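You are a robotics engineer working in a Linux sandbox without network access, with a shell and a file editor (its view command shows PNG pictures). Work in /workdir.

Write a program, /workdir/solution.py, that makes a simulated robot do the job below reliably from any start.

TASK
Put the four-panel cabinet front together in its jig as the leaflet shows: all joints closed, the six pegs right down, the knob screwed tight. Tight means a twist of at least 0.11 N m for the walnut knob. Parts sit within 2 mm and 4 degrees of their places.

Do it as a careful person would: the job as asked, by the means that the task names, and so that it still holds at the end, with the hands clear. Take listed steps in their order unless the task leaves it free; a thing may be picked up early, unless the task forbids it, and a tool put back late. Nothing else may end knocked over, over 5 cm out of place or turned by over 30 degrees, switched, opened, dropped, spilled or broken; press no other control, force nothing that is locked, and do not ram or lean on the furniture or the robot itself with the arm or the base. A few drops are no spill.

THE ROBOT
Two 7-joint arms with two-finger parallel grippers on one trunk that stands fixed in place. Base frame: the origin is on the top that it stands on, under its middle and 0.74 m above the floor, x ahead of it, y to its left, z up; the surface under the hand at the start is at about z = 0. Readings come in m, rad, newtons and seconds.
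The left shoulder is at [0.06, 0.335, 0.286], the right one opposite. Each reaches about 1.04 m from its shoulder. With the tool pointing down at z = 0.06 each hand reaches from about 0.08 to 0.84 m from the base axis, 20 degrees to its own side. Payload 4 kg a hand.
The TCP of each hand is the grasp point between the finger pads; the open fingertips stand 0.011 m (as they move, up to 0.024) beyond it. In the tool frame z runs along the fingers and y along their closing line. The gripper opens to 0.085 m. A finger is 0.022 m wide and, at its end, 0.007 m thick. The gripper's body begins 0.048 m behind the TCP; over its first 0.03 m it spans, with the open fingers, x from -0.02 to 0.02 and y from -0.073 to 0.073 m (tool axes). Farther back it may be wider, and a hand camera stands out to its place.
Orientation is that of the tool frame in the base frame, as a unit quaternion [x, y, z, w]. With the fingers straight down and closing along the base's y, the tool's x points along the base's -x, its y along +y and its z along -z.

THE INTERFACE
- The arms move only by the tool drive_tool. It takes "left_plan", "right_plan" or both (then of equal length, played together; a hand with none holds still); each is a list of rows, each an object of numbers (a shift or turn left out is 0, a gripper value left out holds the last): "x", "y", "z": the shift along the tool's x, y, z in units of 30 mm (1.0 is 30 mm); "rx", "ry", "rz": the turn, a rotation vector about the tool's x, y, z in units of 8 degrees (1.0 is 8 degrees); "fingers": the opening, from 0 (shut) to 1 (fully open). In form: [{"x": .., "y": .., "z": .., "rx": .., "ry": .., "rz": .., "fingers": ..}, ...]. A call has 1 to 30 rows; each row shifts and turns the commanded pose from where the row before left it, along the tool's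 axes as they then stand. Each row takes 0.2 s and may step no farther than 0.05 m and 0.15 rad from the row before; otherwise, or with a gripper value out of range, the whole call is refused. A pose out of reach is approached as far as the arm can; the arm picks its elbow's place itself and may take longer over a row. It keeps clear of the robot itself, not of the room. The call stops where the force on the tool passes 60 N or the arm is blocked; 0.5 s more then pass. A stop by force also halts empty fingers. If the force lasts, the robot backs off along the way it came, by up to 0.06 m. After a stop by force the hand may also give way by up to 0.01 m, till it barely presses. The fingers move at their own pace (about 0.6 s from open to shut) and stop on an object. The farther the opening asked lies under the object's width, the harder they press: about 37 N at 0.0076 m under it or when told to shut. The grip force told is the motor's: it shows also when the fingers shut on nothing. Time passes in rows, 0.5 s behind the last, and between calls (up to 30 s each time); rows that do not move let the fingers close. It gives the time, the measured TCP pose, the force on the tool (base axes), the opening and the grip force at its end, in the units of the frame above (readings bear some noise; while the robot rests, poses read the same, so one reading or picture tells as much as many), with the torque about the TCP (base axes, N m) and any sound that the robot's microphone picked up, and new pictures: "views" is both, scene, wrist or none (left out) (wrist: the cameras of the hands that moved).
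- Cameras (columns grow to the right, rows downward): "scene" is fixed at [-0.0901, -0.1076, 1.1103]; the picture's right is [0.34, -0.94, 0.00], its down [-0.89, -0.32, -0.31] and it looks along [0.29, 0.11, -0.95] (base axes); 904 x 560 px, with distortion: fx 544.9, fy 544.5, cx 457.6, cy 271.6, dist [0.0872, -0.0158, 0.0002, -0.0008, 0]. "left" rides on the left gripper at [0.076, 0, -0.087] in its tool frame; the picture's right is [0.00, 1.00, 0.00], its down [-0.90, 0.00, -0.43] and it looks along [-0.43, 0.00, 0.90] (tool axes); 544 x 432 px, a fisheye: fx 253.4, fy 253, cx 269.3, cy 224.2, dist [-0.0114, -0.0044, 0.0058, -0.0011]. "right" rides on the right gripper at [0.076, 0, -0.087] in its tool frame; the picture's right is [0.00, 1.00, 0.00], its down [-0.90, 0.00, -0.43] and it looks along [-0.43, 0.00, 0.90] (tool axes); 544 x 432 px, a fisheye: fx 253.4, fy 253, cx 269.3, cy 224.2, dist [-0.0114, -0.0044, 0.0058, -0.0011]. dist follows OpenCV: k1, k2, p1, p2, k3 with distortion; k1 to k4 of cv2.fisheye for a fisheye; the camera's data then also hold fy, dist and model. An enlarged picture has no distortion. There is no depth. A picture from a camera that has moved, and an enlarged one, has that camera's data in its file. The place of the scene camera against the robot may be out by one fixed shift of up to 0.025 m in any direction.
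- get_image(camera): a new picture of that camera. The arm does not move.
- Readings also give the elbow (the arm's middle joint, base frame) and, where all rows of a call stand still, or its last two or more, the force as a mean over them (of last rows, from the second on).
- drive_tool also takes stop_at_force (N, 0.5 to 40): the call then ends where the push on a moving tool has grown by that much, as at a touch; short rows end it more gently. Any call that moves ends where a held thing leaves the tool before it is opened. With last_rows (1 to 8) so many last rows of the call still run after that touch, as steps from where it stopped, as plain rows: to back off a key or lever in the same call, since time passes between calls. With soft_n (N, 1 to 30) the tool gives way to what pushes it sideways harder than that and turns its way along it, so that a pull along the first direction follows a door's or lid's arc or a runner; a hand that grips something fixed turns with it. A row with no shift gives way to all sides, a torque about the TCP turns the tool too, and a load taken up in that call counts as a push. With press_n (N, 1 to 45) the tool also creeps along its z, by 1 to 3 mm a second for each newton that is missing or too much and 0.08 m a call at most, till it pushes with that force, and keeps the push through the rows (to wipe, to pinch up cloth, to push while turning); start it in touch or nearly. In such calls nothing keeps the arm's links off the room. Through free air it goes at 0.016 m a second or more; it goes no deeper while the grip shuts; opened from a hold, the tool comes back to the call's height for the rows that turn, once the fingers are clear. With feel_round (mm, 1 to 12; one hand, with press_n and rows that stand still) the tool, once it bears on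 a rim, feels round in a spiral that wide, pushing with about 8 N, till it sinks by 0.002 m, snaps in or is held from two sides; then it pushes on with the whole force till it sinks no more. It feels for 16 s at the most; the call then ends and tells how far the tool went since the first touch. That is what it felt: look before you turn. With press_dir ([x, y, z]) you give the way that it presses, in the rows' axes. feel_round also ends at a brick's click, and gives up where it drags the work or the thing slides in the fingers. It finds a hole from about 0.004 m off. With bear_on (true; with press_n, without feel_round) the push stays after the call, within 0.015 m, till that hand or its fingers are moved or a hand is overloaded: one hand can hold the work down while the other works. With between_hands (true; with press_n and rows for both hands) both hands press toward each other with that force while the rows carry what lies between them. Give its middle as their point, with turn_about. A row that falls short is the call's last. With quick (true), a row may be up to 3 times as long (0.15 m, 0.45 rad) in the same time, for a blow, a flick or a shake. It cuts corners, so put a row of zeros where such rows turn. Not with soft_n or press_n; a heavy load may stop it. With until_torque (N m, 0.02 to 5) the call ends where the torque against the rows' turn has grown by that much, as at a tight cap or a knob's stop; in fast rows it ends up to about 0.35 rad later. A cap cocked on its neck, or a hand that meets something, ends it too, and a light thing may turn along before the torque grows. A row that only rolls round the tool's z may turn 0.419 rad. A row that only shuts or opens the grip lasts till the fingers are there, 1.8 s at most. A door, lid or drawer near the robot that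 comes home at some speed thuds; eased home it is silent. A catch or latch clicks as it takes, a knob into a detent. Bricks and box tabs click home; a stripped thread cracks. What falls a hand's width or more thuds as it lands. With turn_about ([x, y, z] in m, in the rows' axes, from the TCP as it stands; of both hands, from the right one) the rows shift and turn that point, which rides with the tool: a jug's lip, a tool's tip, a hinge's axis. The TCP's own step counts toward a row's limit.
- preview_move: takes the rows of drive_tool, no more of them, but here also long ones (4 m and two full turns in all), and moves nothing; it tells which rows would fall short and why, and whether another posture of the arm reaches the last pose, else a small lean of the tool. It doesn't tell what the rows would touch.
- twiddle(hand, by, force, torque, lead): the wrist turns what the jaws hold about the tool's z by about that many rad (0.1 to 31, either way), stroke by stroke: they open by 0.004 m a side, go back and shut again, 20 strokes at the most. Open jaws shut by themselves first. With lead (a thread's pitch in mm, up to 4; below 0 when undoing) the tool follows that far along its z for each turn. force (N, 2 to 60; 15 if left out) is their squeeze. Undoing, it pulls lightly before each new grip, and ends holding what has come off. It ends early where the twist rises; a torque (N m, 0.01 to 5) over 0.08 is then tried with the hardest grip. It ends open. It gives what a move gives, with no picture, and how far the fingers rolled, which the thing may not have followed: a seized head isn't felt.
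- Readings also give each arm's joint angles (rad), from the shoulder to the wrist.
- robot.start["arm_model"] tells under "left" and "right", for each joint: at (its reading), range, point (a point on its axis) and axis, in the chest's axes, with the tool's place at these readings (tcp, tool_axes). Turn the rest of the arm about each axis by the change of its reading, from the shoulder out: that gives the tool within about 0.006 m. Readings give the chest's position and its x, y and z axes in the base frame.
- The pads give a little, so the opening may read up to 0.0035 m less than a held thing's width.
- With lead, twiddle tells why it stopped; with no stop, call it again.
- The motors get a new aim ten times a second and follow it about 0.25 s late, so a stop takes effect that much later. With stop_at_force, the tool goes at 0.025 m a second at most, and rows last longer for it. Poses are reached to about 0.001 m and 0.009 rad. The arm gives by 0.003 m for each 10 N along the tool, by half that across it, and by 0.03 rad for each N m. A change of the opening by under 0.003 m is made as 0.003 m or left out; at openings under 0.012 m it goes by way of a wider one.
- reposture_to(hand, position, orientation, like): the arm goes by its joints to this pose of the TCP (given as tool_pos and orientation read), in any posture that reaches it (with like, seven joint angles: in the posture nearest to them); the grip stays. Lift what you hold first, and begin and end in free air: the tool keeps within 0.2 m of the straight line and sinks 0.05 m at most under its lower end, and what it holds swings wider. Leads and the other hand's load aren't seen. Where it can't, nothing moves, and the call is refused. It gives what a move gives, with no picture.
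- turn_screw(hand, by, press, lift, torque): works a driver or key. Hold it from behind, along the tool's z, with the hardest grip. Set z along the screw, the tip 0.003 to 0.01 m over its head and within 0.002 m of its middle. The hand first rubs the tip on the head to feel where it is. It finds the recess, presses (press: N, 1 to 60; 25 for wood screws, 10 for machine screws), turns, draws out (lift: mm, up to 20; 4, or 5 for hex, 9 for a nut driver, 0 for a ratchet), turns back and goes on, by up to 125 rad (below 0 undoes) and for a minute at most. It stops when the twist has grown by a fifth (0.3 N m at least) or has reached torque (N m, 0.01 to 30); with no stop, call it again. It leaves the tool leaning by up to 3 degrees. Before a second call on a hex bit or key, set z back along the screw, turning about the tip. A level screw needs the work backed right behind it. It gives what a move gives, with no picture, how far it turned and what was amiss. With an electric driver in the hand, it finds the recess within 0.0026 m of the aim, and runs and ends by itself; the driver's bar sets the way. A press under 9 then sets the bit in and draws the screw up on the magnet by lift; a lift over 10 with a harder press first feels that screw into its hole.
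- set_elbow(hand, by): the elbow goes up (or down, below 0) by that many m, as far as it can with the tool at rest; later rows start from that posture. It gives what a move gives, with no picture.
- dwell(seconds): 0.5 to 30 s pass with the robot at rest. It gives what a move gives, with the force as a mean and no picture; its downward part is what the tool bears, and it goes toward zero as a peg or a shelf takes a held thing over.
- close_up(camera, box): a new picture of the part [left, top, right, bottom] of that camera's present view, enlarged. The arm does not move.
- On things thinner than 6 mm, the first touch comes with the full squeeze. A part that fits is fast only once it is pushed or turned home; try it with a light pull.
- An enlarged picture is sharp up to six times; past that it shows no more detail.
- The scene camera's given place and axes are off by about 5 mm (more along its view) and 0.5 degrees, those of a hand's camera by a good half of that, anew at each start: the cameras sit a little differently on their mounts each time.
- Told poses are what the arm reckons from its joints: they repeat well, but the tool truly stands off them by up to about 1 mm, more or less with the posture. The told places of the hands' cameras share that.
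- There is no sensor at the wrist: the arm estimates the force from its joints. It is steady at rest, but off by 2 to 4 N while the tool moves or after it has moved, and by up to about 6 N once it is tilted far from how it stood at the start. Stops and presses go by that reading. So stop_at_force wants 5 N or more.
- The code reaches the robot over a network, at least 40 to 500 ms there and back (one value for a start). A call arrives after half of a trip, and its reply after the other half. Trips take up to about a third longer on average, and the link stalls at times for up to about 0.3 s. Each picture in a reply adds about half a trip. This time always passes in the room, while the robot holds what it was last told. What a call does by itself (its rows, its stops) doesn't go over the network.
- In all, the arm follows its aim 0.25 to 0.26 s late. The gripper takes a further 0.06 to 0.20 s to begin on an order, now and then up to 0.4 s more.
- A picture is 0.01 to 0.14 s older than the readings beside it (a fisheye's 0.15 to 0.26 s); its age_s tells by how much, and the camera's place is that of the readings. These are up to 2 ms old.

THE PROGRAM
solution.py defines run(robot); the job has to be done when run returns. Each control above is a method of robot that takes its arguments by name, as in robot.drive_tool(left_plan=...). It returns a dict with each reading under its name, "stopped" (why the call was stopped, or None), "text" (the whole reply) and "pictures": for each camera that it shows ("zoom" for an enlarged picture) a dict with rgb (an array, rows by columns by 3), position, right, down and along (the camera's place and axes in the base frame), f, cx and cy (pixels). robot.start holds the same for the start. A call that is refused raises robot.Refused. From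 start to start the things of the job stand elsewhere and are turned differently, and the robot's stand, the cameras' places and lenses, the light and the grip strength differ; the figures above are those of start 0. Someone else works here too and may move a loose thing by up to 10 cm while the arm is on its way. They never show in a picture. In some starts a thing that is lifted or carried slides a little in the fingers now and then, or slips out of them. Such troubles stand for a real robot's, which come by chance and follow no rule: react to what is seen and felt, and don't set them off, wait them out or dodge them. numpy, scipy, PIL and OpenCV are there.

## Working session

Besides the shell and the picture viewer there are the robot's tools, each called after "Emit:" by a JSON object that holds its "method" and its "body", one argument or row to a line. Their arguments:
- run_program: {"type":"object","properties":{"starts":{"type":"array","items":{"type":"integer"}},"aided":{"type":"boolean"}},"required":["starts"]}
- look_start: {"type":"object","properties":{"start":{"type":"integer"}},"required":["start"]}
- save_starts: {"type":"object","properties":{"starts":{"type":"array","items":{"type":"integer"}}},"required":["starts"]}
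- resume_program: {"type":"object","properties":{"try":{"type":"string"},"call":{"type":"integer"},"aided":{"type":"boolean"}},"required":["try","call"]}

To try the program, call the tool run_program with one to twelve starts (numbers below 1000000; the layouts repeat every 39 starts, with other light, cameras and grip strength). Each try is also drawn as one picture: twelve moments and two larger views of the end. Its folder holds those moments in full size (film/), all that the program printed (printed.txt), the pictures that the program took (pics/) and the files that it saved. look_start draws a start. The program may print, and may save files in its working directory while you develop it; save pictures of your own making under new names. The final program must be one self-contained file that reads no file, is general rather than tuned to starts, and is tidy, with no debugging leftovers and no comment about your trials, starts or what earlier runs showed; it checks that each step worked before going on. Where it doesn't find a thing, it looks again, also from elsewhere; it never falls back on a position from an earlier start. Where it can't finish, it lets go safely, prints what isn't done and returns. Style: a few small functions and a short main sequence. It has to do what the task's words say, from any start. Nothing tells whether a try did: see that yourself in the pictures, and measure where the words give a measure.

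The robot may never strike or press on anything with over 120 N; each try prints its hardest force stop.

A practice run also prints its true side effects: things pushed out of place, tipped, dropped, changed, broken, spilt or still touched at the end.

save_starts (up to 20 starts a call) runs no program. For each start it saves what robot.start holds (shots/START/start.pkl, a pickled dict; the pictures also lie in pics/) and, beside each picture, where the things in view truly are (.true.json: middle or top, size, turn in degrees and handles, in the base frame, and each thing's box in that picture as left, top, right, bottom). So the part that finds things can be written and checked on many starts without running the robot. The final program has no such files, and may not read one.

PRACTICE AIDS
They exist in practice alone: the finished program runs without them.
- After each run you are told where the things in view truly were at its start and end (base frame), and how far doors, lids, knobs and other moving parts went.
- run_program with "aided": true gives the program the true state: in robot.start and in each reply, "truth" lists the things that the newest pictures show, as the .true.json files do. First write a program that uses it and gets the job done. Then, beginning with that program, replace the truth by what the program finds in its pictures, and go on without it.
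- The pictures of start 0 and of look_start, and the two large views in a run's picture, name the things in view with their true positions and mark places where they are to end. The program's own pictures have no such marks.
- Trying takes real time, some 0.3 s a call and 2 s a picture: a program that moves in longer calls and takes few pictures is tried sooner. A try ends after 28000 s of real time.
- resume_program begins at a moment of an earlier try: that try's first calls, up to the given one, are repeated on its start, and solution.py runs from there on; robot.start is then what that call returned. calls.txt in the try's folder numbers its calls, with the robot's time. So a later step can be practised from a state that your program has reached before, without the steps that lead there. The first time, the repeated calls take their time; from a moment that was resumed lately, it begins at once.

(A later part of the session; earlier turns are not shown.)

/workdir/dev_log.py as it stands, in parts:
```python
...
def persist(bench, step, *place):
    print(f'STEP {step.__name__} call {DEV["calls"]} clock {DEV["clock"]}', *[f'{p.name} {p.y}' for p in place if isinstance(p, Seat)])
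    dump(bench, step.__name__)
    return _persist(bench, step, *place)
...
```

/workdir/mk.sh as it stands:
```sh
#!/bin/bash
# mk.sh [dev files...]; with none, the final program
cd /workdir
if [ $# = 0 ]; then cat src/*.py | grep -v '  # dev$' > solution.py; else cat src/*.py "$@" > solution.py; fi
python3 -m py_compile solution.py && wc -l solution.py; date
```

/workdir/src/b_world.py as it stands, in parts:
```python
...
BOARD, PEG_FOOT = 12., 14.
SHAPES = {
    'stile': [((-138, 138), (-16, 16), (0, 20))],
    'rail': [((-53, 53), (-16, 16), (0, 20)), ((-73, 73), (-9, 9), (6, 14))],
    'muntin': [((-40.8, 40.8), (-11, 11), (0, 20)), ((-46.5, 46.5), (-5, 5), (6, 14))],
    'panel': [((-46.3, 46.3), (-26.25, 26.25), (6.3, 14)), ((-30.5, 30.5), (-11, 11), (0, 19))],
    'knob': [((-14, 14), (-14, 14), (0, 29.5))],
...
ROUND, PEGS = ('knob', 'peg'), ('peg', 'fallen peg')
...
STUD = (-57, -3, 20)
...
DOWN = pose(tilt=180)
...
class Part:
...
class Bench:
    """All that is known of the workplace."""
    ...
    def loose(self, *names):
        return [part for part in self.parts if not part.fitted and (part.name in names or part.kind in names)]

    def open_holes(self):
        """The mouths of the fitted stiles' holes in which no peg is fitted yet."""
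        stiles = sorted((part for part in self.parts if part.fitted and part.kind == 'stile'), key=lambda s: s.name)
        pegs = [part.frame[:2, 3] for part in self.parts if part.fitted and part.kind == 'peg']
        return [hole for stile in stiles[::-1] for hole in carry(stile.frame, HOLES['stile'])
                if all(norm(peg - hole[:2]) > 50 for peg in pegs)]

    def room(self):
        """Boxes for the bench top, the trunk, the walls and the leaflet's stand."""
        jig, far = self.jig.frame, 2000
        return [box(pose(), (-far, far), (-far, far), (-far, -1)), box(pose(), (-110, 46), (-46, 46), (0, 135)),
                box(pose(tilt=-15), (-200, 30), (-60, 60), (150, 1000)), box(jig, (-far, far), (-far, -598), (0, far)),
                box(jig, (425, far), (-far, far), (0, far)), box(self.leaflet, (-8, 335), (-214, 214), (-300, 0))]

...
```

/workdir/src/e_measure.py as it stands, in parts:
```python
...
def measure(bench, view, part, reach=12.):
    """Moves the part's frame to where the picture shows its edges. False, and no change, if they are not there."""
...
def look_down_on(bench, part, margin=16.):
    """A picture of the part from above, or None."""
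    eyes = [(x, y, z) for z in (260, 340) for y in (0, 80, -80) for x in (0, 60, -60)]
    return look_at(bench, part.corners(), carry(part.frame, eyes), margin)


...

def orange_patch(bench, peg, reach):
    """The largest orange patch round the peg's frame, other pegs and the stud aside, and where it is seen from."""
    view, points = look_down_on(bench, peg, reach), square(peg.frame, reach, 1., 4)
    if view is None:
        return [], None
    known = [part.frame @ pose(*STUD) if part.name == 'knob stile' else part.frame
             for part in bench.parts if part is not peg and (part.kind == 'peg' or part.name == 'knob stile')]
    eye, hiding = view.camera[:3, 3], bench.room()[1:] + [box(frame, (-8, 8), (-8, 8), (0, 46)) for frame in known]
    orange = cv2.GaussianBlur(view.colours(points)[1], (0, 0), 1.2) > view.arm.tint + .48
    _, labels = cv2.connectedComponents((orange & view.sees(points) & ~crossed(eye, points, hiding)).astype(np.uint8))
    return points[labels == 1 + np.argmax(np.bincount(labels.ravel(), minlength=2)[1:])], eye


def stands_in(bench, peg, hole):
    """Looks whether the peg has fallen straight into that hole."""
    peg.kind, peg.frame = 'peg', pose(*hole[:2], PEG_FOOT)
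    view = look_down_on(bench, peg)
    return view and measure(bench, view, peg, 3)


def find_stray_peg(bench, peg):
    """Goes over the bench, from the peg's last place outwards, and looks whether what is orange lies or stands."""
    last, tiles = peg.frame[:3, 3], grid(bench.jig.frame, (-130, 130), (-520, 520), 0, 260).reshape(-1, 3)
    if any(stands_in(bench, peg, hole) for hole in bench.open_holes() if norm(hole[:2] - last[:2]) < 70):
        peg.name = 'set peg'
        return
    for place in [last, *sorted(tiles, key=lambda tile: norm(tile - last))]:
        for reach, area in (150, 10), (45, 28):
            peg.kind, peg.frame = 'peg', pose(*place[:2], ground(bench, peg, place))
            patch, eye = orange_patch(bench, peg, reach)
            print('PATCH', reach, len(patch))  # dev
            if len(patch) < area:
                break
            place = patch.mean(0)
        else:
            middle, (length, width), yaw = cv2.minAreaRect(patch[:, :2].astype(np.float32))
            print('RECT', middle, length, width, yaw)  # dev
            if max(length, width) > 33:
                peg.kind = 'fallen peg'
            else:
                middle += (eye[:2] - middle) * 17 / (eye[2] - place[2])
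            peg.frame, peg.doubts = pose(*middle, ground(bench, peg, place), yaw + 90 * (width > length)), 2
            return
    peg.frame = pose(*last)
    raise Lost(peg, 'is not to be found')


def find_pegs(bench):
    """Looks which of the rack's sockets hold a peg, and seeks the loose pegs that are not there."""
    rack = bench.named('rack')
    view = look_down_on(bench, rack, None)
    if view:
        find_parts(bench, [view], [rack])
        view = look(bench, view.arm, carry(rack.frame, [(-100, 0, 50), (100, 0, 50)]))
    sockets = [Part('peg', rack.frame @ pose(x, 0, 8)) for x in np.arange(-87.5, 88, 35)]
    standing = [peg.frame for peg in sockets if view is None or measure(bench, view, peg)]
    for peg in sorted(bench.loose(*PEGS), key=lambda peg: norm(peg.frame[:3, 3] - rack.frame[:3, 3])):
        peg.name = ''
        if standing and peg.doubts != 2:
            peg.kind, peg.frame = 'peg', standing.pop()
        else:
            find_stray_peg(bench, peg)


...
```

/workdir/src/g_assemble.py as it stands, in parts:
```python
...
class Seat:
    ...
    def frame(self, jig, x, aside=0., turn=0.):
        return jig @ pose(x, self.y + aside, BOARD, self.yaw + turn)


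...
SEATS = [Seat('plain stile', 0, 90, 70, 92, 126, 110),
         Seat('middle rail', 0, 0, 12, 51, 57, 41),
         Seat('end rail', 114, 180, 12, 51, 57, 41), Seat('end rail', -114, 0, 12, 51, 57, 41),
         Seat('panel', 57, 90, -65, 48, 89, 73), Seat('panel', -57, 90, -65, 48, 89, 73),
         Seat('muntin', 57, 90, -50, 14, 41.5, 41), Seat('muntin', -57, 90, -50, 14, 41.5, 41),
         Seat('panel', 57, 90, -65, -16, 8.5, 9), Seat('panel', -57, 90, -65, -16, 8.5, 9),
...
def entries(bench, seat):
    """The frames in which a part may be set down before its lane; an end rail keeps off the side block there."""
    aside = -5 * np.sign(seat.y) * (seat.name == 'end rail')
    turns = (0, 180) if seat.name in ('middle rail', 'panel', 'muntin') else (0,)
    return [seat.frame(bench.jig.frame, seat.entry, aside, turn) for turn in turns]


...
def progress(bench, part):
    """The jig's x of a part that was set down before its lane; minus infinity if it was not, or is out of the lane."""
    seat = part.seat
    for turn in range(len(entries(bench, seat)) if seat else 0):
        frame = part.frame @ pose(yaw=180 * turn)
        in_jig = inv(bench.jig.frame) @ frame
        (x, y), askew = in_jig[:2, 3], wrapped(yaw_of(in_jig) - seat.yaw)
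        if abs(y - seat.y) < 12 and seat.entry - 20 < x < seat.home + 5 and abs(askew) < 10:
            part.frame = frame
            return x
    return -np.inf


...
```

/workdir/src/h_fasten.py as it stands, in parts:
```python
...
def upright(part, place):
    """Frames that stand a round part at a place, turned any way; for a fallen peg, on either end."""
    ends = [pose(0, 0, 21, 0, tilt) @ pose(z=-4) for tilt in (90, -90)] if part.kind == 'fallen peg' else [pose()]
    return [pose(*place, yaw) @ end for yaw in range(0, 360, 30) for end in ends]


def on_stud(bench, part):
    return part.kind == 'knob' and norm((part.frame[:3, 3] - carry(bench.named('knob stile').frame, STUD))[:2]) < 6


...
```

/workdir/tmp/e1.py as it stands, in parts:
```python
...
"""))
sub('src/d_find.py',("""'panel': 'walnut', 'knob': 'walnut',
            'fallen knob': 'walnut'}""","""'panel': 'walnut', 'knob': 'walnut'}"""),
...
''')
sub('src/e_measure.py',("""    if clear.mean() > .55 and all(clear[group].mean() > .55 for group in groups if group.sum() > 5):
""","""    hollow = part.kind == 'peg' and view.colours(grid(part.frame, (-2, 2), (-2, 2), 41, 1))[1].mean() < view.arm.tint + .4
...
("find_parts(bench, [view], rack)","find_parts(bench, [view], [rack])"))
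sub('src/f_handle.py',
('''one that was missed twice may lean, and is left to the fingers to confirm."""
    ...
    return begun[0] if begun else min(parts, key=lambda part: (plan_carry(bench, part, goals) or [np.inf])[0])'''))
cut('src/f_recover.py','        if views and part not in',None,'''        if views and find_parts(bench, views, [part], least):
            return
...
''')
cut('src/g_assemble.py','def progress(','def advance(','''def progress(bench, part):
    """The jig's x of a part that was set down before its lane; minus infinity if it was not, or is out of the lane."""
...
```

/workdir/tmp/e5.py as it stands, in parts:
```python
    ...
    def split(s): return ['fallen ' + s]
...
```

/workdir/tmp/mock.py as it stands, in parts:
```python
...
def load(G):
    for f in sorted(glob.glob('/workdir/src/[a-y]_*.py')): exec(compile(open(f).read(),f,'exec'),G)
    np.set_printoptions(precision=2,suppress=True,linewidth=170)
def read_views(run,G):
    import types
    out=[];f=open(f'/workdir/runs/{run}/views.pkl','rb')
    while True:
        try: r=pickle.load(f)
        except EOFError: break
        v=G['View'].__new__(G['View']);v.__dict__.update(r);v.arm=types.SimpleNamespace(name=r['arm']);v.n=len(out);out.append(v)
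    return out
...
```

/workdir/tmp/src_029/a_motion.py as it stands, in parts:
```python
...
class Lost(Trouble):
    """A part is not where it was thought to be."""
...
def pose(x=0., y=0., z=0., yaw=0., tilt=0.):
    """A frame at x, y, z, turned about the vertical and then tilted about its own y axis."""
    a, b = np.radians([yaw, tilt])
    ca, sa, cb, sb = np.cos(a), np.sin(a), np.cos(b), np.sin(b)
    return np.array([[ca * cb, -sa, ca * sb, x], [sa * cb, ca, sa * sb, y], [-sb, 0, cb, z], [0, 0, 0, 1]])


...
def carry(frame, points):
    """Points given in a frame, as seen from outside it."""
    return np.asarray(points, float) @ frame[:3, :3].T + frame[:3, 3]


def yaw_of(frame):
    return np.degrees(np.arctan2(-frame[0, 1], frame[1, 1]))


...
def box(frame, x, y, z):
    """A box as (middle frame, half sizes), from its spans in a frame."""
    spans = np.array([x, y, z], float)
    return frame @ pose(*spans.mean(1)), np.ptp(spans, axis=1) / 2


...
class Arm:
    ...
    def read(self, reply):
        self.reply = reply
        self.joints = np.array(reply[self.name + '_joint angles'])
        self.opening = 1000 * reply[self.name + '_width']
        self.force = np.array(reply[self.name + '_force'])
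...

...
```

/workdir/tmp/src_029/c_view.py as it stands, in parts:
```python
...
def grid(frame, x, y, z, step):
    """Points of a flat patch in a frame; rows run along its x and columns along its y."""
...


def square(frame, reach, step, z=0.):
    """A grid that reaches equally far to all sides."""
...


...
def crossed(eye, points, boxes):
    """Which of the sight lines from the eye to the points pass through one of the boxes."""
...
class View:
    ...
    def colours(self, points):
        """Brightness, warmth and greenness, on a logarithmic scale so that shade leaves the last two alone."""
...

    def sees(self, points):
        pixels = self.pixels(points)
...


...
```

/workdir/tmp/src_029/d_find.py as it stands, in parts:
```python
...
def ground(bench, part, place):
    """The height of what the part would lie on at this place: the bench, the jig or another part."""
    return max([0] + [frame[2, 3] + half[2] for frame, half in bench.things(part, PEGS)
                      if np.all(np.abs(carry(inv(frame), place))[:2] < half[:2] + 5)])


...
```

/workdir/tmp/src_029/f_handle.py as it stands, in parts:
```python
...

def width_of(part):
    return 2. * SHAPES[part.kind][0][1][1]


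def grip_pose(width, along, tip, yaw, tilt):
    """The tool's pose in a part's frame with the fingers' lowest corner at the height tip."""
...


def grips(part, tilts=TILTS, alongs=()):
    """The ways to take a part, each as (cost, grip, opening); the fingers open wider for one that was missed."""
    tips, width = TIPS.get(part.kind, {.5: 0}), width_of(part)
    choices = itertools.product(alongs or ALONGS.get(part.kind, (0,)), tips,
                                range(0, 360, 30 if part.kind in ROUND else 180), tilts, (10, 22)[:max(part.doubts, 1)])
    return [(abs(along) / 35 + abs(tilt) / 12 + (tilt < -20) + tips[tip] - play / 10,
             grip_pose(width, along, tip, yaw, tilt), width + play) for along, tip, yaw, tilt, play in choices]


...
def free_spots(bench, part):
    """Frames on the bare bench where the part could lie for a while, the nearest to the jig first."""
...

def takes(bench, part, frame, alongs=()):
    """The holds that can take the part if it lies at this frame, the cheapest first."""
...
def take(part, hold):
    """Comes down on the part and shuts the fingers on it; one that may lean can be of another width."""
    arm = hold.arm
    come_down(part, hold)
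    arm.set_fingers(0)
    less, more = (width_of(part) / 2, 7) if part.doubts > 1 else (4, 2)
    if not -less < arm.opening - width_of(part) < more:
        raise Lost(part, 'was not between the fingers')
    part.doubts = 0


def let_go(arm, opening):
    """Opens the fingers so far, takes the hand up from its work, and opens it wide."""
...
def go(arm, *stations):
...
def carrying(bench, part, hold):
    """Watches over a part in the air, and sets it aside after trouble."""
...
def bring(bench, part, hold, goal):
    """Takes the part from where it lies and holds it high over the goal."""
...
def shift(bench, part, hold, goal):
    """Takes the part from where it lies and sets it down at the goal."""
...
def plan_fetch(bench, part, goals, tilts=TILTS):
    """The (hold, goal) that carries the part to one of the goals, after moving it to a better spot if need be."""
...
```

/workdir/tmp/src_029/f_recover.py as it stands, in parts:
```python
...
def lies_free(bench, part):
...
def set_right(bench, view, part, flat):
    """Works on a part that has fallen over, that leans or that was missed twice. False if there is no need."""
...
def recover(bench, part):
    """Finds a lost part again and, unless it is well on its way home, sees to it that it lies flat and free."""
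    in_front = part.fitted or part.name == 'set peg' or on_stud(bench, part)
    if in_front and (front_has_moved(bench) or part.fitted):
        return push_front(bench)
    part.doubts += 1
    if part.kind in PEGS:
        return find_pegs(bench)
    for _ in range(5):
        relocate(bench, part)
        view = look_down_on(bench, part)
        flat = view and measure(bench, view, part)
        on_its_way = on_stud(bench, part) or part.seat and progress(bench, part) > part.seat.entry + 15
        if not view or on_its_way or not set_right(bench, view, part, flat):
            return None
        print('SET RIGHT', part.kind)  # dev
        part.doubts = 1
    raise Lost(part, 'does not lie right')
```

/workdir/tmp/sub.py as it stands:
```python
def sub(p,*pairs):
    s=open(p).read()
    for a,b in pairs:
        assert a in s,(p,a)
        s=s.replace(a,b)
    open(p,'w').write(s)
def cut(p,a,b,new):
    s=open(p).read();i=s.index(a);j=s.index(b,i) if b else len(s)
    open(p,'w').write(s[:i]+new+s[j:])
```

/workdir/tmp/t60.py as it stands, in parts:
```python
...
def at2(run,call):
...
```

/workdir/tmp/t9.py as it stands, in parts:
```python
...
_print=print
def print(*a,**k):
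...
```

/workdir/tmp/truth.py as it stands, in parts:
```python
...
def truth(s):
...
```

```bash
cd /workdir; grep -n "def read_views" -A22 tmp/mock.py; cat > tmp/t68.py <<'E'
import sys;sys.path.insert(0,'tmp');from mock import *
load(globals())
np.set_printoptions(precision=0,suppress=True,linewidth=220)
for r,lim in (('030_start660',112),('030_start713',87),('030_start646',99),('030_start625',199),('030_start655',199),('030_start726',199),('030_start701',199)):
    V=read_views(r,globals())
    for v in V[:lim]:
        if 'orange_patch' not in v.tag: continue
        parts=[Part(k,f,n,fitted=ft) for k,n,f,ft in v.parts]
        b=Bench(None,[],Part('jig',v.jig),v.leaflet,parts)
        eye=v.camera[:3,3]
        pegs=[p for p in parts if p.kind=='peg' and not p.fitted]
        peg=min(pegs,key=lambda p:abs(p.frame[0,1])*1e4+norm(p.frame[:2,3]-eye[:2]))
        big=v.picture.get('model')=='fisheye' or v.picture['f']<500
        reach=150 if big else 45
        points=square(peg.frame,reach,1.,4)
        known=[p.frame@pose(*STUD) if p.name=='knob stile' else p.frame for p in parts if p is not peg and (p.kind=='peg' or p.name=='knob stile')]
        hiding=b.room()[1:]+[box(f,(-8,8),(-8,8),(0,46)) for f in known]
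        w=cv2.GaussianBlur(v.colours(points)[1],(0,0),1.2)-v.arm.tint
        n,l=cv2.connectedComponents(((w>.48)&v.sees(points)&~crossed(eye,points,hiding)).astype(np.uint8))
        P=sorted(range(1,n),key=lambda i:-(l==i).sum())[:6]
        things=v.truth['things'] if isinstance(v.truth,dict) else v.truth or []
        T=[np.array(t['centre'])*1000 for t in things if 'peg' in t['name'] and abs(t['centre'][2]-.029)>.001 and abs(t['centre'][2]-.035)>.001]
        print(r[4:],v.n,reach,round(v.picture['f']),'true',T,[f"{(l==i).sum()}@{points[l==i].mean(0)[:2]} {w[l==i].max():.2f}" for i in P])
E
OMP_NUM_THREADS=1 python3 tmp/t68.py 2>&1 | cut -c1-260
```

```text
37:def read_views(run,G):
38-    import types
39-    out=[];f=open(f'/workdir/runs/{run}/views.pkl','rb')
40-    while True:
41-        try: r=pickle.load(f)
42-        except EOFError: break
43-        v=G['View'].__new__(G['View']);v.__dict__.update(r);v.arm=types.SimpleNamespace(name=r['arm']);v.n=len(out);out.append(v)
44-    return out
45-def rgb_at(v,P):
46-    import cv2
47-    return cv2.remap(v.picture['rgb'],v.pixels(P).astype(np.float32),None,cv2.INTER_LINEAR)[...,::-1].copy()
48-def true_parts(s,G):
49-    from truth import truth
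50-    pose=G['pose'];out=[]
51-    for t in truth(s%39):
52-        n=t['name'];k=[k for k in('stile','rail','muntin','panel','peg') if k in n][0]
53-        out.append(G['Part'](k,pose(t['centre'][0]*1000,t['centre'][1]*1000,8*(k=='peg'),t['yaw']+90*(k=='rail')),n))
54-    return out
55-def bench_of(v,G):
56-    b=G['Bench'](None,[],G['Part']('jig',v.jig),v.leaflet,[G['Part'](k,f,n,fit) for k,n,f,fit in v.parts]);v.arm.tint=v.tint;v.arm.jig=v.armjig
57-    return b
58-def things(v): return v.truth['things'] if isinstance(v.truth,dict) else v.truth or []
59-def centred(v,b,kind,G):
Traceback (most recent call last):
  File "/workdir/tmp/t68.py", line 18, in <module>
    w=cv2.GaussianBlur(v.colours(points)[1],(0,0),1.2)-v.arm.tint
                                                       ^^^^^^^^^^
AttributeError: 'types.SimpleNamespace' object has no attribute 'tint'
```

```bash
cd /workdir; sed -i 's/-v.arm.tint/-v.tint/' tmp/t68.py; OMP_NUM_THREADS=1 python3 tmp/t68.py 2>&1 | cut -c1-260
```

```text
start660 72 150 127 true [array([548., -50.,   4.])] ['186@[539. -51.] 0.61', '179@[567. -73.] 0.71', '31@[416.   3.] 0.85', '6@[334.  80.] 0.50', '5@[397.  80.] 0.51', '2@[397.  71.] 0.48']
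start660 73 45 664 true [array([548., -50.,   4.])] ['269@[547. -49.] 0.70']
start660 77 150 127 true [array([548., -41.,   4.])] ['233@[548. -40.] 0.70', '87@[386. -71.] 0.57', '47@[407.  -4.] 1.09', '37@[407. 125.] 0.91', '29@[386. -40.] 0.54', '17@[386.  87.] 0.53']
start660 78 45 661 true [array([548., -41.,   4.])] ['259@[547. -41.] 0.69']
start660 88 150 127 true [array([550., -39.,   4.])] ['235@[534. -34.] 0.69', '188@[563. -57.] 0.61', '28@[415.   3.] 0.66', '28@[414. 115.] 0.77', '26@[290. 115.] 0.91', '21@[290.   3.] 0.79']
start660 89 45 663 true [array([550., -39.,   4.])] ['208@[549. -36.] 0.69']
start660 93 150 127 true [array([542., -21.,   4.])] ['216@[540. -21.] 0.63', '47@[385. -77.] 0.60', '39@[406.  -4.] 0.95', '34@[406. 123.] 0.78', '22@[386.  36.] 0.52', '19@[351. -80.] 0.52']
start660 94 45 663 true [array([542., -21.,   4.])] ['268@[541. -21.] 0.70']
start660 98 150 127 true [array([529., -18.,   4.])] ['178@[529. -16.] 0.59', '50@[385. -64.] 0.54', '44@[406.   4.] 1.04', '44@[405. 132.] 0.86', '37@[384.  87.] 0.51', '32@[385. -85.] 0.53']
start660 99 45 663 true [array([529., -18.,   4.])] ['261@[528. -18.] 0.69']
start660 106 150 127 true [array([473.,  -3.,  21.])] ['44@[408. 132.] 0.80', '23@[387.  83.] 0.51', '18@[472.  -1.] 0.50']
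start660 107 45 658 true [array([473.,  -3.,  21.])] ['7@[412. 117.] 0.54']
start660 108 150 127 true [array([473.,  -3.,  21.])] ['391@[568. -58.] 0.79', '24@[415. 115.] 0.74', '20@[470.  -1.] 0.52', '12@[304. -87.] 0.51', '6@[292.   3.] 0.65', '3@[291. 115.] 0.52']
start660 109 150 248 true [array([473.,  -3.,  21.])] ['19@[ 299. -130.] 0.63']
start660 110 45 660 true [array([473.,  -3.,  21.])] ['15@[ 286. -111.] 0.57']
start660 111 150 240 true [array([473.,  -3.,  21.])] []
start713 70 150 127 true [array([431.,  64.,  53.])] ['343@[555. -49.] 0.61', '36@[557.  75.] 0.52', '21@[430.  65.] 0.54']
start713 71 150 127 true [array([431.,  64.,  53.])] ['110@[556. -31.] 0.60', '52@[430.  61.] 0.60', '14@[557.  73.] 0.50', '3@[417. 102.] 0.50']
start713 72 150 127 true [array([431.,  64.,  53.])] []
start713 73 150 127 true [array([431.,  64.,  53.])] []
start713 74 150 242 true [array([431.,  64.,  53.])] []
start713 75 150 244 true [array([431.,  64.,  53.])] []
start713 76 150 244 true [array([431.,  64.,  53.])] []
start713 77 150 127 true [array([431.,  64.,  53.])] []
start713 78 150 162 true [array([431.,  64.,  53.])] []
start713 79 150 127 true [array([431.,  64.,  53.])] []
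start713 80 150 127 true [array([431.,  64.,  53.])] []
start713 84 150 127 true [array([431.,  64.,  53.])] ['267@[556. -51.] 0.59', '17@[430.  65.] 0.53', '15@[557.  73.] 0.50']
start713 85 150 127 true [array([431.,  64.,  53.])] ['48@[430.  61.] 0.59', '34@[556. -21.] 0.56', '24@[556. -34.] 0.55', '20@[556. -45.] 0.51', '10@[557.  74.] 0.49']
start713 86 45 669 true [array([431.,  64.,  53.])] ['57@[431.  65.] 0.63']
start646 66 150 239 true [array([ 382., -335.,   16.])] ['345@[ 388. -335.] 0.71', '71@[ 559. -198.] 0.59', '9@[ 418. -312.] 0.55', '8@[ 418. -198.] 0.52', '4@[ 292. -312.] 0.55']
start646 67 45 951 true [array([ 382., -335.,   16.])] ['292@[ 382. -335.] 0.68', '6@[ 417. -310.] 0.52']
start646 71 150 127 true [array([ 381., -339.,   16.])] ['703@[ 382. -330.] 0.77']
start646 72 45 951 true [array([ 381., -339.,   16.])] ['232@[ 382. -339.] 0.68', '2@[ 415. -311.] 0.49']
start646 76 150 127 true [array([ 380., -347.,   16.])] ['612@[ 381. -340.] 0.63']
start646 77 45 948 true [array([ 380., -347.,   16.])] ['278@[ 381. -348.] 0.68', '3@[ 418. -310.] 0.51']
start646 81 150 127 true [array([ 382., -342.,   16.])] ['627@[ 382. -335.] 0.71']
start646 82 45 936 true [array([ 382., -342.,   16.])] ['272@[ 383. -342.] 0.68', '2@[ 418. -309.] 0.50']
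start646 86 150 127 true [array([ 385., -335.,   16.])] ['750@[ 387. -326.] 0.82']
start646 87 45 942 true [array([ 385., -335.,   16.])] ['239@[ 386. -334.] 0.68', '1@[ 415. -311.] 0.49']
start625 83 150 127 true [] ['113@[ 344. -180.] 0.56', '33@[ 290. -112.] 0.88', '8@[387. -86.] 0.52', '2@[368. -14.] 0.49', '2@[395. -86.] 0.49']
start625 84 45 653 true [] ['255@[ 345. -183.] 0.67']
start655 73 150 127 true [array([449.,  19.,  49.])] ['177@[559. -63.] 0.63', '42@[448.  19.] 0.53', '17@[417. 103.] 0.65']
start655 74 150 127 true [array([449.,  19.,  49.])] ['201@[447.  14.] 0.73', '133@[559. -39.] 0.68', '114@[560.  68.] 0.66', '8@[292. 103.] 0.59', '8@[291. 215.] 0.59', '6@[416. 103.] 0.51']
start655 75 45 666 true [array([449.,  19.,  49.])] ['46@[449.  20.] 0.65']
start726 78 150 127 true [array([355.,  52.,  53.])] ['70@[400. -86.] 0.64', '44@[356.  52.] 0.59', '16@[289.   4.] 0.66', '14@[291. 115.] 0.61', '6@[303. -15.] 0.52', '4@[396. -49.] 0.49']
start726 79 45 666 true [array([355.,  52.,  53.])] []
start726 80 150 127 true [array([355.,  52.,  53.])] ['211@[344.  58.] 0.78', '115@[555. -86.] 0.77', '17@[293.   3.] 0.83', '16@[ 293. -108.] 0.94', '13@[293. 115.] 0.66', '7@[305. -16.] 0.51']
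start726 81 45 670 true [array([355.,  52.,  53.])] ['76@[356.  51.] 0.66']
```

```bash
cd /workdir; cat > /tmp/e.py <<'E'
import sys; sys.path.insert(0,'tmp')
from sub import sub,cut
cut('src/e_measure.py','def orange_patch(','def stands_in(','''def orange_patches(bench, peg, place, reach, margin):
    """The larger orange patches round a place, other pegs and the stud aside, as (points, where they are seen from)."""
    peg.kind, peg.frame = 'peg', pose(*place[:2], ground(bench, peg, place))
    view, points = look_down_on(bench, peg, margin), square(peg.frame, reach, 1., 4)
    if view is None:
        return []
    known = [part.frame @ pose(*STUD) if part.name == 'knob stile' else part.frame
             for part in bench.parts if part is not peg and (part.kind == 'peg' or part.name == 'knob stile')]
    eye, hiding = view.camera[:3, 3], bench.room()[1:] + [box(frame, (-8, 8), (-8, 8), (0, 46)) for frame in known]
    orange = cv2.GaussianBlur(view.colours(points)[1], (0, 0), 1.2) > view.arm.tint + .48
    _, labels = cv2.connectedComponents((orange & view.sees(points) & ~crossed(eye, points, hiding)).astype(np.uint8))
    areas = np.bincount(labels.ravel())[1:]
    print('PATCHES', reach, [(areas[n], points[labels == n + 1].mean(0)[:2].round()) for n in np.argsort(-areas)[:7]])  # dev
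    return [(points[labels == number + 1], eye) for number in np.argsort(-areas)[:7] if areas[number] >= 10]


def is_peg(bench, peg, patch, eye):
    """Whether an orange patch, seen from close by, has the size of a peg; if so the peg stands or lies there."""
    middle, (length, width), yaw = cv2.minAreaRect(patch[:, :2].astype(np.float32))
    print('RECT', middle, length, width, yaw)  # dev
    if len(patch) < 28 or min(length, width) > 14 or max(length, width) > 60:
        return False
    if max(length, width) > 33:
        peg.kind = 'fallen peg'
    else:
        middle += (eye[:2] - middle) * 17 / (eye[2] - patch[0, 2])
    peg.frame, peg.doubts = pose(*middle, ground(bench, peg, (*middle, 0)), yaw + 90 * (width > length)), 2
    return True


''')
cut('src/e_measure.py','def find_stray_peg(','def find_pegs(','''def find_stray_peg(bench, peg):
    """Looks into the holes near the peg's last place, then from there outwards at all that is orange."""
    last, tiles = peg.frame[:3, 3], grid(bench.jig.frame, (-130, 130), (-520, 520), 0, 260).reshape(-1, 3)
    if any(stands_in(bench, peg, hole) for hole in bench.open_holes() if norm(hole[:2] - last[:2]) < 50):
        peg.name = 'set peg'
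        return
    for place in [last, *sorted(tiles, key=lambda tile: norm(tile - last))]:
        for rough, _ in orange_patches(bench, peg, place, 150, None):
            if any(is_peg(bench, peg, *sighting) for sighting in orange_patches(bench, peg, rough.mean(0), 45, 45)):
                return
    peg.frame = pose(*last)
    raise Lost(peg, 'is not to be found')


''')
sub('src/f_handle.py',
('''def width_of(part):
    return 2. * SHAPES[part.kind][0][1][1]
''','''def width_of(part, grip=DOWN):
    """The part's size between the fingers."""
    return 2. * SHAPES[part.kind][0][int(abs(grip[1, 1]) > .7)][1]
'''),
('''    return [(abs(along) / 35 + abs(tilt) / 12 + (tilt < -20) + tips[tip] - play / 10,
             grip_pose(width, along, tip, yaw, tilt), width + play) for along, tip, yaw, tilt, play in choices]
''','''    across = [(abs(along) / 35 + abs(tilt) / 12 + (tilt < -20) + tips[tip] - play / 10,
               grip_pose(width, along, tip, yaw, tilt), width + play) for along, tip, yaw, tilt, play in choices]
    by_ends = [(8 + abs(aside) / 4 + abs(tilt) / 12, pose(yaw=yaw) @ grip_pose(42, aside, .5, 0, tilt), 54)
               for aside in (0, 9, -9) for yaw in (90, -90) for tilt in tilts if part.kind == 'fallen peg']
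    return across + by_ends
'''),
('''    less, more = (width_of(part) / 2, 7) if part.doubts > 1 else (4, 2)
    if not -less < arm.opening - width_of(part) < more:
''','''    width = width_of(part, hold.grip)
    less, more = (width / 2, 7) if part.doubts > 1 else (4, 2)
    if not -less < arm.opening - width < more:
'''))
sub('src/g_assemble.py',
('''    for turn in range(len(entries(bench, seat)) if seat else 0):
        frame = part.frame @ pose(yaw=180 * turn)
''','''    for turn in range(0 if seat is None else len(entries(bench, seat)) if part.name else 2):
        frame = pose(*part.frame[:2, 3], BOARD, yaw_of(part.frame) + 180 * turn)
'''))
sub('src/f_recover.py',
('''        view = look_down_on(bench, part)
        flat = view and measure(bench, view, part)
        on_its_way = on_stud(bench, part) or part.seat and progress(bench, part) > part.seat.entry + 15
        if not view or on_its_way or not set_right(bench, view, part, flat):
''','''        on_its_way = part.seat and progress(bench, part) > part.seat.entry + 12
        view = look_down_on(bench, part)
        flat = view and measure(bench, view, part)
        if not view or on_its_way or on_stud(bench, part) or not set_right(bench, view, part, flat):
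'''))
E
python3 /tmp/e.py; awk 'length>120 && !/# dev$/' src/*.py; sed -n 80,120p dev_log.py; cat dev_x.py
```

```text
    try:
        _run(Proxy(robot))
    except Exception:
        print(traceback.format_exc())
    print('END clock', DEV['clock'], 'calls', DEV['calls'], 'cpu', time.process_time())
    print(' ' * 2500)

# ---- drops on purpose in the course of the job
RNG = np.random.default_rng(int(time.time() * 7) % 100000)
ODDS = {'peg': .08, 'knob': .4, 'stile': .12, 'rail': .13, 'muntin': .3, 'panel': .15}
_bring, _drive2 = bring, Arm.drive
def bring(bench, part, hold, goal):
    DEV['drop'] = RNG.random() < ODDS.get(part.kind, 0) and not part.doubts
    if DEV['drop']: ODDS[part.kind] /= 4
    DEV['kind'] = part.kind
    try: _bring(bench, part, hold, goal)
    finally: DEV['drop'] = False
def _dr2(self, poses, *opening, **k):
    if DEV.get('drop') and self.load and inspect.stack()[1].function == 'move' and len(poses) > 2:
        DEV['drop'] = False
        n = RNG.integers(min(len(poses) - 1, 24))
        way = poses[:n + 1]
        if DEV['kind'] not in ROUND:
            rolled = straight(way[-1], pose(z=15) @ way[-1] @ rigid((0, 0, 0), (RNG.choice([-1, 1]) * RNG.uniform(.3, .75), 0, 0)))
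            if self.follow(self.joints, way + rolled) and way[-1][0, 3] > 230: way = way + rolled
        _drive2(self, way)
        self.set_fingers(85)
        _drive2(self, straight(self.aim, pose(z=15) @ poses[n]))
        print('DROPPED ON PURPOSE', DEV['kind'], self.measured[:3, 3])
        self.reply['stopped'] = 'left the tool'
        return False
    return _drive2(self, poses, *opening, **k)
Arm.drive = _dr2
```

```bash
cd /workdir; cat > tmp/t69.py <<'E'
exec(open('tmp/t60.py').read().split("if __name__=='__main__':\n    b=")[0])
for run,call in (('030_start660',353),('030_start646',332),('030_start713',334)):
  for x,y,yaw in ((236,-50,90),(240,30,90),(151.5,60,90),(151.5,-100,90),(0,-162,0),(70,-162,0),(-91,0,90),(-49,60,90),(71,-137,10),(-60,140,0)):
    b=at2(run,call);peg=b.loose('peg')[0]
    p=carry(b.jig.frame,(x,y,0));peg.kind,peg.frame,peg.doubts='fallen peg',pose(*p[:2],ground(b,peg,p),yaw),2
    t=time.time();T=list(itertools.islice(takes(b,peg,peg.frame),1))
    _print(run,(x,y,yaw),'z',peg.frame[2,3],'free',lies_free(b,peg),[(h.arm.name,h.opening,h.grip[:3,3].round(1)) for h in T],round(time.time()-t,1),end=' ')
    try:
        hold,goal=plan_fetch(b,peg,list(itertools.islice(free_spots(b,peg),0,500,11))) if not lies_free(b,peg) else plan_fetch(b,peg,upright(peg,(*b.open_holes()[0][:2],PEG_FOOT)),(45,-45))
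        _print('->',hold.opening,goal[:3,3].round(),round(time.time()-t,1))
    except Trouble as e: _print(e,round(time.time()-t,1))
E
OMP_NUM_THREADS=1 python3 tmp/t69.py 2>&1 | cut -c1-220
```

```text
030_start660 (236, -50, 90) z 0.0 free False [('right', 54, array([ 0. , 13.6, 24.4]))] 0.2 -> 54 [151. 122.   0.] 3.7
030_start660 (240, 30, 90) z 0.0 free False [('right', 54, array([ 0. , 18.4, 25.2]))] 0.3 -> 54 [151. 122.   0.] 3.7
030_start660 (151.5, 60, 90) z 29.008311479547615 free False [('right', 30.0, array([-8. , -0. , 24.4]))] 0.0 -> 30.0 [ 351. -278.    0.] 3.1
030_start660 (151.5, -100, 90) z 29.008311479547615 free False [('right', 30.0, array([-8. , -0. , 24.4]))] 0.0 -> 30.0 [ 351. -278.    0.] 3.0
030_start660 (0, -162, 0) z 12.008311479547615 free False [('right', 18.0, array([-3. , -0. , 26.2]))] 0.1 -> 18.0 [111. -38.   0.] 3.3
030_start660 (70, -162, 0) z 12.008311479547615 free False [('right', 30.0, array([ 8. , -0. , 24.4]))] 0.0 -> 30.0 [ 351. -278.    0.] 3.1
030_start660 (-91, 0, 90) z 12.008311479547615 free True [('right', 30.0, array([ 8. , -0. , 24.4]))] 0.0 -> 30.0 [421.   2.  35.] 0.2
030_start660 (-49, 60, 90) z 12.008311479547615 free False [('right', 54, array([ 0. ,  9. , 22.6]))] 0.3 -> 54 [151. -38.   0.] 3.6
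030_start660 (71, -137, 10) z 12.008311479547615 free False [] 0.4 the fallen peg had to be drawn clear 4.7
030_start660 (-60, 140, 0) z 12.008311479547615 free False [('right', 30.0, array([-8. , -0. , 24.4]))] 0.0 -> 30.0 [ 351. -278.    0.] 3.4
030_start646 (236, -50, 90) z 0.0 free False [('right', 54, array([ 0. , 18.4, 25.2]))] 0.3 -> 54 [271.  82.   0.] 3.8
030_start646 (240, 30, 90) z 0.0 free False [('right', 54, array([ 0. , 23.2, 24.5]))] 0.3 -> 54 [ 312. -398.    0.] 3.8
030_start646 (151.5, 60, 90) z 29.009186372640563 free False [('right', 30.0, array([ 8. , -0. , 24.4]))] 0.0 -> 30.0 [271.  82.   0.] 3.7
030_start646 (151.5, -100, 90) z 29.009186372640563 free False [('right', 30.0, array([ 8. , -0. , 24.4]))] 0.0 -> 30.0 [151.  41.   0.] 3.6
030_start646 (0, -162, 0) z 12.009186372640563 free False [('right', 18.0, array([-3. , -0. , 26.2]))] 0.1 -> 18.0 [151.  41.   0.] 3.2
030_start646 (70, -162, 0) z 12.009186372640563 free False [('right', 30.0, array([ 8. , -0. , 24.4]))] 0.0 -> 30.0 [151.  41.   0.] 3.4
030_start646 (-91, 0, 90) z 12.009186372640563 free True [('left', 30.0, array([ 8. ,  0. , 24.4]))] 0.0 -> 30.0 [ 416. -315.   35.] 0.2
030_start646 (-49, 60, 90) z 12.009186372640563 free True [('left', 54, array([ 0. ,  9. , 22.6]))] 0.3 -> 30.0 [ 420. -308.   35.] 1.8
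030_start646 (71, -137, 10) z 12.009186372640563 free False [] 0.4 the fallen peg had to be drawn clear 5.0
030_start646 (-60, 140, 0) z 12.009186372640563 free False [('left', 30.0, array([-8. , -0. , 24.4]))] 0.0 -> 30.0 [271.  42.   0.] 3.4
030_start713 (236, -50, 90) z 0.0 free False [('left', 54, array([ 0. , 23.2, 24.5]))] 0.3 -> 54 [472. 302.   0.] 4.0
030_start713 (240, 30, 90) z 0.0 free False [] 0.4 no hand can get at the fallen peg 34.1
030_start713 (151.5, 60, 90) z 29.002797731423435 free False [('left', 30.0, array([-8. ,  0. , 24.4]))] 0.0 -> 30.0 [111. -97.   0.] 3.2
030_start713 (151.5, -100, 90) z 29.002797731423435 free False [('left', 30.0, array([ 8. ,  0. , 24.4]))] 0.0 -> 30.0 [111. -97.   0.] 3.2
030_start713 (0, -162, 0) z 12.002797731423435 free False [('left', 18.0, array([-13. ,   0. ,  26.2]))] 0.1 -> 18.0 [472. 342.   0.] 3.2
030_start713 (70, -162, 0) z 12.002797731423435 free False [('left', 30.0, array([-8. , -0. , 24.4]))] 0.0 -> 30.0 [472. 342.   0.] 3.2
030_start713 (-91, 0, 90) z 12.002797731423435 free True [('left', 30.0, array([-8. ,  0. , 24.4]))] 0.0 -> 30.0 [417.  98.  35.] 0.2
030_start713 (-49, 60, 90) z 12.002797731423435 free False [('right', 54, array([ 0. ,  9. , 22.6]))] 0.3 -> 54 [311. -98.   0.] 3.5
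030_start713 (71, -137, 10) z 12.002797731423435 free False [] 0.3 the fallen peg had to be drawn clear 4.9
030_start713 (-60, 140, 0) z 12.002797731423435 free False [('right', 30.0, array([-8. , -0. , 24.4]))] 0.1 -> 30.0 [231. -98.   0.] 3.4
```

```bash
cd /workdir; cat > /tmp/e.py <<'E'
import sys; sys.path.insert(0,'tmp')
from sub import sub,cut
sub('src/d_find.py',
('''    return max([0] + [frame[2, 3] + half[2] for frame, half in bench.things(part, PEGS)
                      if np.all(np.abs(carry(inv(frame), place))[:2] < half[:2] + 5)])
''','''    doubt = 1 if part.kind in PEGS else 5
    return max([0] + [frame[2, 3] + half[2] for frame, half in bench.things(part, PEGS)
                      if np.all(np.abs(carry(inv(frame), place))[:2] < half[:2] + doubt)])
'''))
sub('src/e_measure.py',
('''    if max(length, width) > 33:
        peg.kind = 'fallen peg'
    else:
        middle += (eye[:2] - middle) * 17 / (eye[2] - patch[0, 2])
    peg.frame, peg.doubts = pose(*middle, ground(bench, peg, (*middle, 0)), yaw + 90 * (width > length)), 2
    return True
''','''    lies = max(length, width) > 33
    middle += (eye[:2] - middle) * (0 if lies else 17) / (eye[2] - patch[0, 2])
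    frame = pose(*middle, 0, yaw + 90 * (width > length))
    halves = [[ground(bench, peg, carry(frame, (x * end * lies, 0, 0))) for x in (0, 9, 18)] for end in (1, -1)]
    peg.kind, peg.frame, peg.doubts = PEGS[lies], pose(z=min(map(max, halves))) @ frame, 2
    return True
'''))
E
python3 /tmp/e.py; OMP_NUM_THREADS=1 python3 tmp/t69.py 2>&1 | cut -c1-220 | grep -v "(236\|(240\|(71,\|(-49"
```

```text
030_start660 (151.5, 60, 90) z 0.0 free False [('right', 54, array([-0. , -9. , 22.6]))] 0.2 -> 54 [151. -38.   0.] 3.4
030_start660 (151.5, -100, 90) z 0.0 free False [('right', 54, array([-0. , -9. , 22.6]))] 0.2 -> 54 [151. -38.   0.] 3.5
030_start660 (0, -162, 0) z 0.0 free False [] 0.4 the fallen peg had to be drawn clear 5.7
030_start660 (70, -162, 0) z 0.0 free False [('right', 54, array([  0. , -18.4,  25.2]))] 0.3 -> 54 [111. 122.   0.] 3.4
030_start660 (-91, 0, 90) z 0.0 free False [('right', 54, array([ 0. ,  9. , 22.6]))] 0.2 -> 54 [151. -38.   0.] 3.5
030_start660 (-60, 140, 0) z 12.008311479547615 free False [('right', 30.0, array([-8. , -0. , 24.4]))] 0.0 -> 30.0 [ 351. -278.    0.] 3.3
030_start646 (151.5, 60, 90) z 0.0 free False [('right', 54, array([-0. , -9. , 22.6]))] 0.3 -> 54 [ 352. -438.    0.] 3.8
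030_start646 (151.5, -100, 90) z 0.0 free False [('right', 54, array([-0. , -9. , 22.6]))] 0.3 -> 54 [ 352. -438.    0.] 4.0
030_start646 (0, -162, 0) z 0.0 free False [('right', 54, array([ -0. , -18.4,  25.2]))] 0.3 -> 54 [ 111. -159.    0.] 3.7
030_start646 (70, -162, 0) z 0.0 free False [('right', 54, array([ -0. , -18.4,  25.2]))] 0.3 -> 54 [ 111. -159.    0.] 3.7
030_start646 (-91, 0, 90) z 0.0 free False [('left', 54, array([ 0. ,  9. , 22.6]))] 0.3 -> 54 [191.  82.   0.] 3.7
030_start646 (-60, 140, 0) z 12.009186372640563 free False [('left', 30.0, array([-8. , -0. , 24.4]))] 0.0 -> 30.0 [271.  42.   0.] 3.1
030_start713 (151.5, 60, 90) z 0.0 free False [('left', 54, array([-0. , -9. , 22.6]))] 0.2 -> 54 [392. 382.   0.] 3.3
030_start713 (151.5, -100, 90) z 0.0 free False [('left', 54, array([-0. , -9. , 22.6]))] 0.2 -> 54 [392. 382.   0.] 3.6
030_start713 (0, -162, 0) z 0.0 free False [('right', 54, array([  0. , -18.4,  25.2]))] 0.3 -> 54 [151. 103.   0.] 4.0
030_start713 (70, -162, 0) z 0.0 free False [('right', 54, array([  0. , -18.4,  25.2]))] 0.3 -> 54 [151. 103.   0.] 3.8
030_start713 (-91, 0, 90) z 0.0 free False [('left', 54, array([ 0. ,  9. , 22.6]))] 0.3 -> 54 [392. 382.   0.] 3.9
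030_start713 (-60, 140, 0) z 12.002797731423435 free False [('right', 30.0, array([-8. , -0. , 24.4]))] 0.1 -> 30.0 [231. -98.   0.] 3.4
```

```bash
cd /workdir; cat > dev_q.py <<'E'

# ---- pegs laid against edges on purpose
def spoil(bench, peg, spots):
    spot = next(free_spots(bench, peg))
    if peg.kind == 'peg':
        hold, goal = plan_fetch(bench, peg, [pose(z=25) @ spot @ pose(yaw=y, tilt=35) for y in range(0, 360, 45)])
        bring(bench, peg, hold, goal)
        with carrying(bench, peg, hold):
            go(hold.arm, goal @ hold.grip)
        let_go(hold.arm, 60)
        peg.frame = spot
        print('DROPPED ON PURPOSE')
        raise Lost(peg, 'dropped')
    goals = []
    for x, y, yaw in spots:
        p = carry(bench.jig.frame, (x, y, 0))
        goals += [pose(*p[:2], ground(bench, peg, p), yaw + t) for t in (0, 180)]
    hold, goal = plan_fetch(bench, peg, goals)
    shift(bench, peg, hold, goal)
    print('DROPPED ON PURPOSE laid at', goal[:3, 3])
def assemble(bench):
    persist(bench, install, SEATS[0])
    lx = carry(inv(bench.jig.frame), bench.leaflet[:3, 3])[0]
    for spots in ([(152, y, 90) for y in (0, 60, -60, 120)], [(lx - d, y, 90) for d in (18, 26) for y in (0, 60, -60, 120, -120)], [(-92, y, 90) for y in (0, 60, -60, 120)]):
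        peg = min(bench.loose('peg'), key=lambda p: norm(p.frame[:3, 3] - bench.jig.frame[:3, 3]))
        try:
            persist(bench, spoil, peg, spots)
        except Trouble as e:
            print('Error spoil', e)
        try:
            recover(bench, peg)
            persist(bench, drive_peg)
        except Trouble as e:
            print('Error', e)
E
./mk.sh dev_log.py dev_q.py
```

```text
1942 solution.py
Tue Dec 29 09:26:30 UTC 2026
```

Emit:
{"method": "run_program", "body": {
  "starts": [751,764],
  "aided": true
}}

```text
start 751: the program ran to its end; ended at 840 s after 372 calls; force stops 0; side effects: none; picture: runs/031_start751/film.png
truly, at the start (base frame, m): plain stile middle [0.372, 0.206, 0.01], turned -2.0 degrees; knob stile middle [0.374, 0.273, 0.014], turned -3.0 degrees; end rail middle [0.088, 0.186, 0.01], turned -176.0 degrees; double-grooved rail middle [0.214, 0.448, 0.01], turned -11.0 degrees; end rail middle [0.646, 0.379, 0.01], turned 118.0 degrees; muntin bar middle [0.183, -0.23, 0.01], turned -100.0 degrees; raised panel middle [0.389, -0.234, 0.01], turned -72.0 degrees; raised panel middle [0.278, -0.238, 0.01], turned -99.0 degrees; muntin bar middle [0.422, -0.352, 0.01], turned -89.0 degrees; raised panel middle [0.346, -0.355, 0.01], turned -91.0 degrees; raised panel middle [0.24, -0.366, 0.01], turned -102.0 degrees; draw peg middle [0.496, -0.165, 0.029], turned -97.0 degrees; draw peg middle [0.492, -0.2, 0.029], turned -97.0 degrees; draw peg middle [0.488, -0.234, 0.029], turned -97.0 degrees; draw peg middle [0.483, -0.269, 0.029], turned -97.0 degrees; draw peg middle [0.479, -0.304, 0.029], turned -97.0 degrees
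truly, at the end (base frame, m): plain stile middle [0.422, 0.001, 0.022], turned -90.0 degrees; knob stile middle [0.374, 0.273, 0.014], turned -3.0 degrees; end rail middle [0.088, 0.186, 0.01], turned -176.0 degrees; double-grooved rail middle [0.214, 0.448, 0.01], turned -11.0 degrees; end rail middle [0.646, 0.379, 0.01], turned 118.0 degrees; muntin bar middle [0.183, -0.23, 0.01], turned -100.0 degrees; raised panel middle [0.389, -0.234, 0.01], turned -72.0 degrees; raised panel middle [0.278, -0.238, 0.01], turned -99.0 degrees; muntin bar middle [0.422, -0.352, 0.01], turned -89.0 degrees; raised panel middle [0.346, -0.355, 0.01], turned -91.0 degrees; raised panel middle [0.24, -0.366, 0.01], turned -102.0 degrees; draw peg middle [0.416, -0.113, 0.035], turned 169.0 degrees; draw peg middle [0.416, 0.001, 0.035], turned 127.0 degrees; draw peg middle [0.416, 0.116, 0.035], turned -80.0 degrees; draw peg middle [0.483, -0.269, 0.029], turned -97.0 degrees; draw peg middle [0.479, -0.304, 0.029], turned -97.0 degrees

start 764: the program ran to its end; ended at 560 s after 281 calls; force stops 0; side effects: none; picture: runs/031_start764/film.png
truly, at the start (base frame, m): plain stile middle [0.37, 0.207, 0.01], turned -6.0 degrees; knob stile middle [0.397, 0.285, 0.014], turned 1.0 degrees; end rail middle [0.225, 0.413, 0.01], turned -8.0 degrees; double-grooved rail middle [0.651, 0.356, 0.01], turned -52.0 degrees; end rail middle [0.375, 0.487, 0.01], turned 58.0 degrees; muntin bar middle [0.408, -0.265, 0.01], turned -93.0 degrees; raised panel middle [0.343, -0.24, 0.01], turned -81.0 degrees; raised panel middle [0.162, -0.236, 0.01], turned -121.0 degrees; muntin bar middle [0.534, -0.477, 0.01], turned 155.0 degrees; raised panel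 middle [0.333, -0.366, 0.01], turned -103.0 degrees; raised panel middle [0.206, -0.37, 0.01], turned -94.0 degrees; draw peg middle [0.484, -0.229, 0.029], turned -89.0 degrees; draw peg middle [0.485, -0.264, 0.029], turned -89.0 degrees; draw peg middle [0.485, -0.299, 0.029], turned -89.0 degrees; draw peg middle [0.486, -0.334, 0.029], turned -89.0 degrees; draw peg middle [0.487, -0.369, 0.029], turned -89.0 degrees
truly, at the end (base frame, m): plain stile middle [0.422, 0.002, 0.022], turned -90.0 degrees; knob stile middle [0.397, 0.285, 0.014], turned 1.0 degrees; end rail middle [0.225, 0.413, 0.01], turned -8.0 degrees; double-grooved rail middle [0.651, 0.356, 0.01], turned -52.0 degrees; end rail middle [0.375, 0.487, 0.01], turned 58.0 degrees; muntin bar middle [0.408, -0.265, 0.01], turned -93.0 degrees; raised panel middle [0.343, -0.24, 0.01], turned -81.0 degrees; raised panel middle [0.162, -0.236, 0.01], turned -121.0 degrees; muntin bar middle [0.534, -0.477, 0.01], turned 155.0 degrees; raised panel middle [0.333, -0.366, 0.01], turned -103.0 degrees; raised panel middle [0.206, -0.37, 0.01], turned -94.0 degrees; draw peg middle [0.416, -0.111, 0.035], turned -23.0 degrees; draw peg middle [0.416, 0.002, 0.035], turned -95.0 degrees; draw peg middle [0.416, 0.117, 0.035], turned -61.0 degrees; draw peg middle [0.486, -0.334, 0.029], turned -89.0 degrees; draw peg middle [0.487, -0.369, 0.029], turned -89.0 degrees
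```

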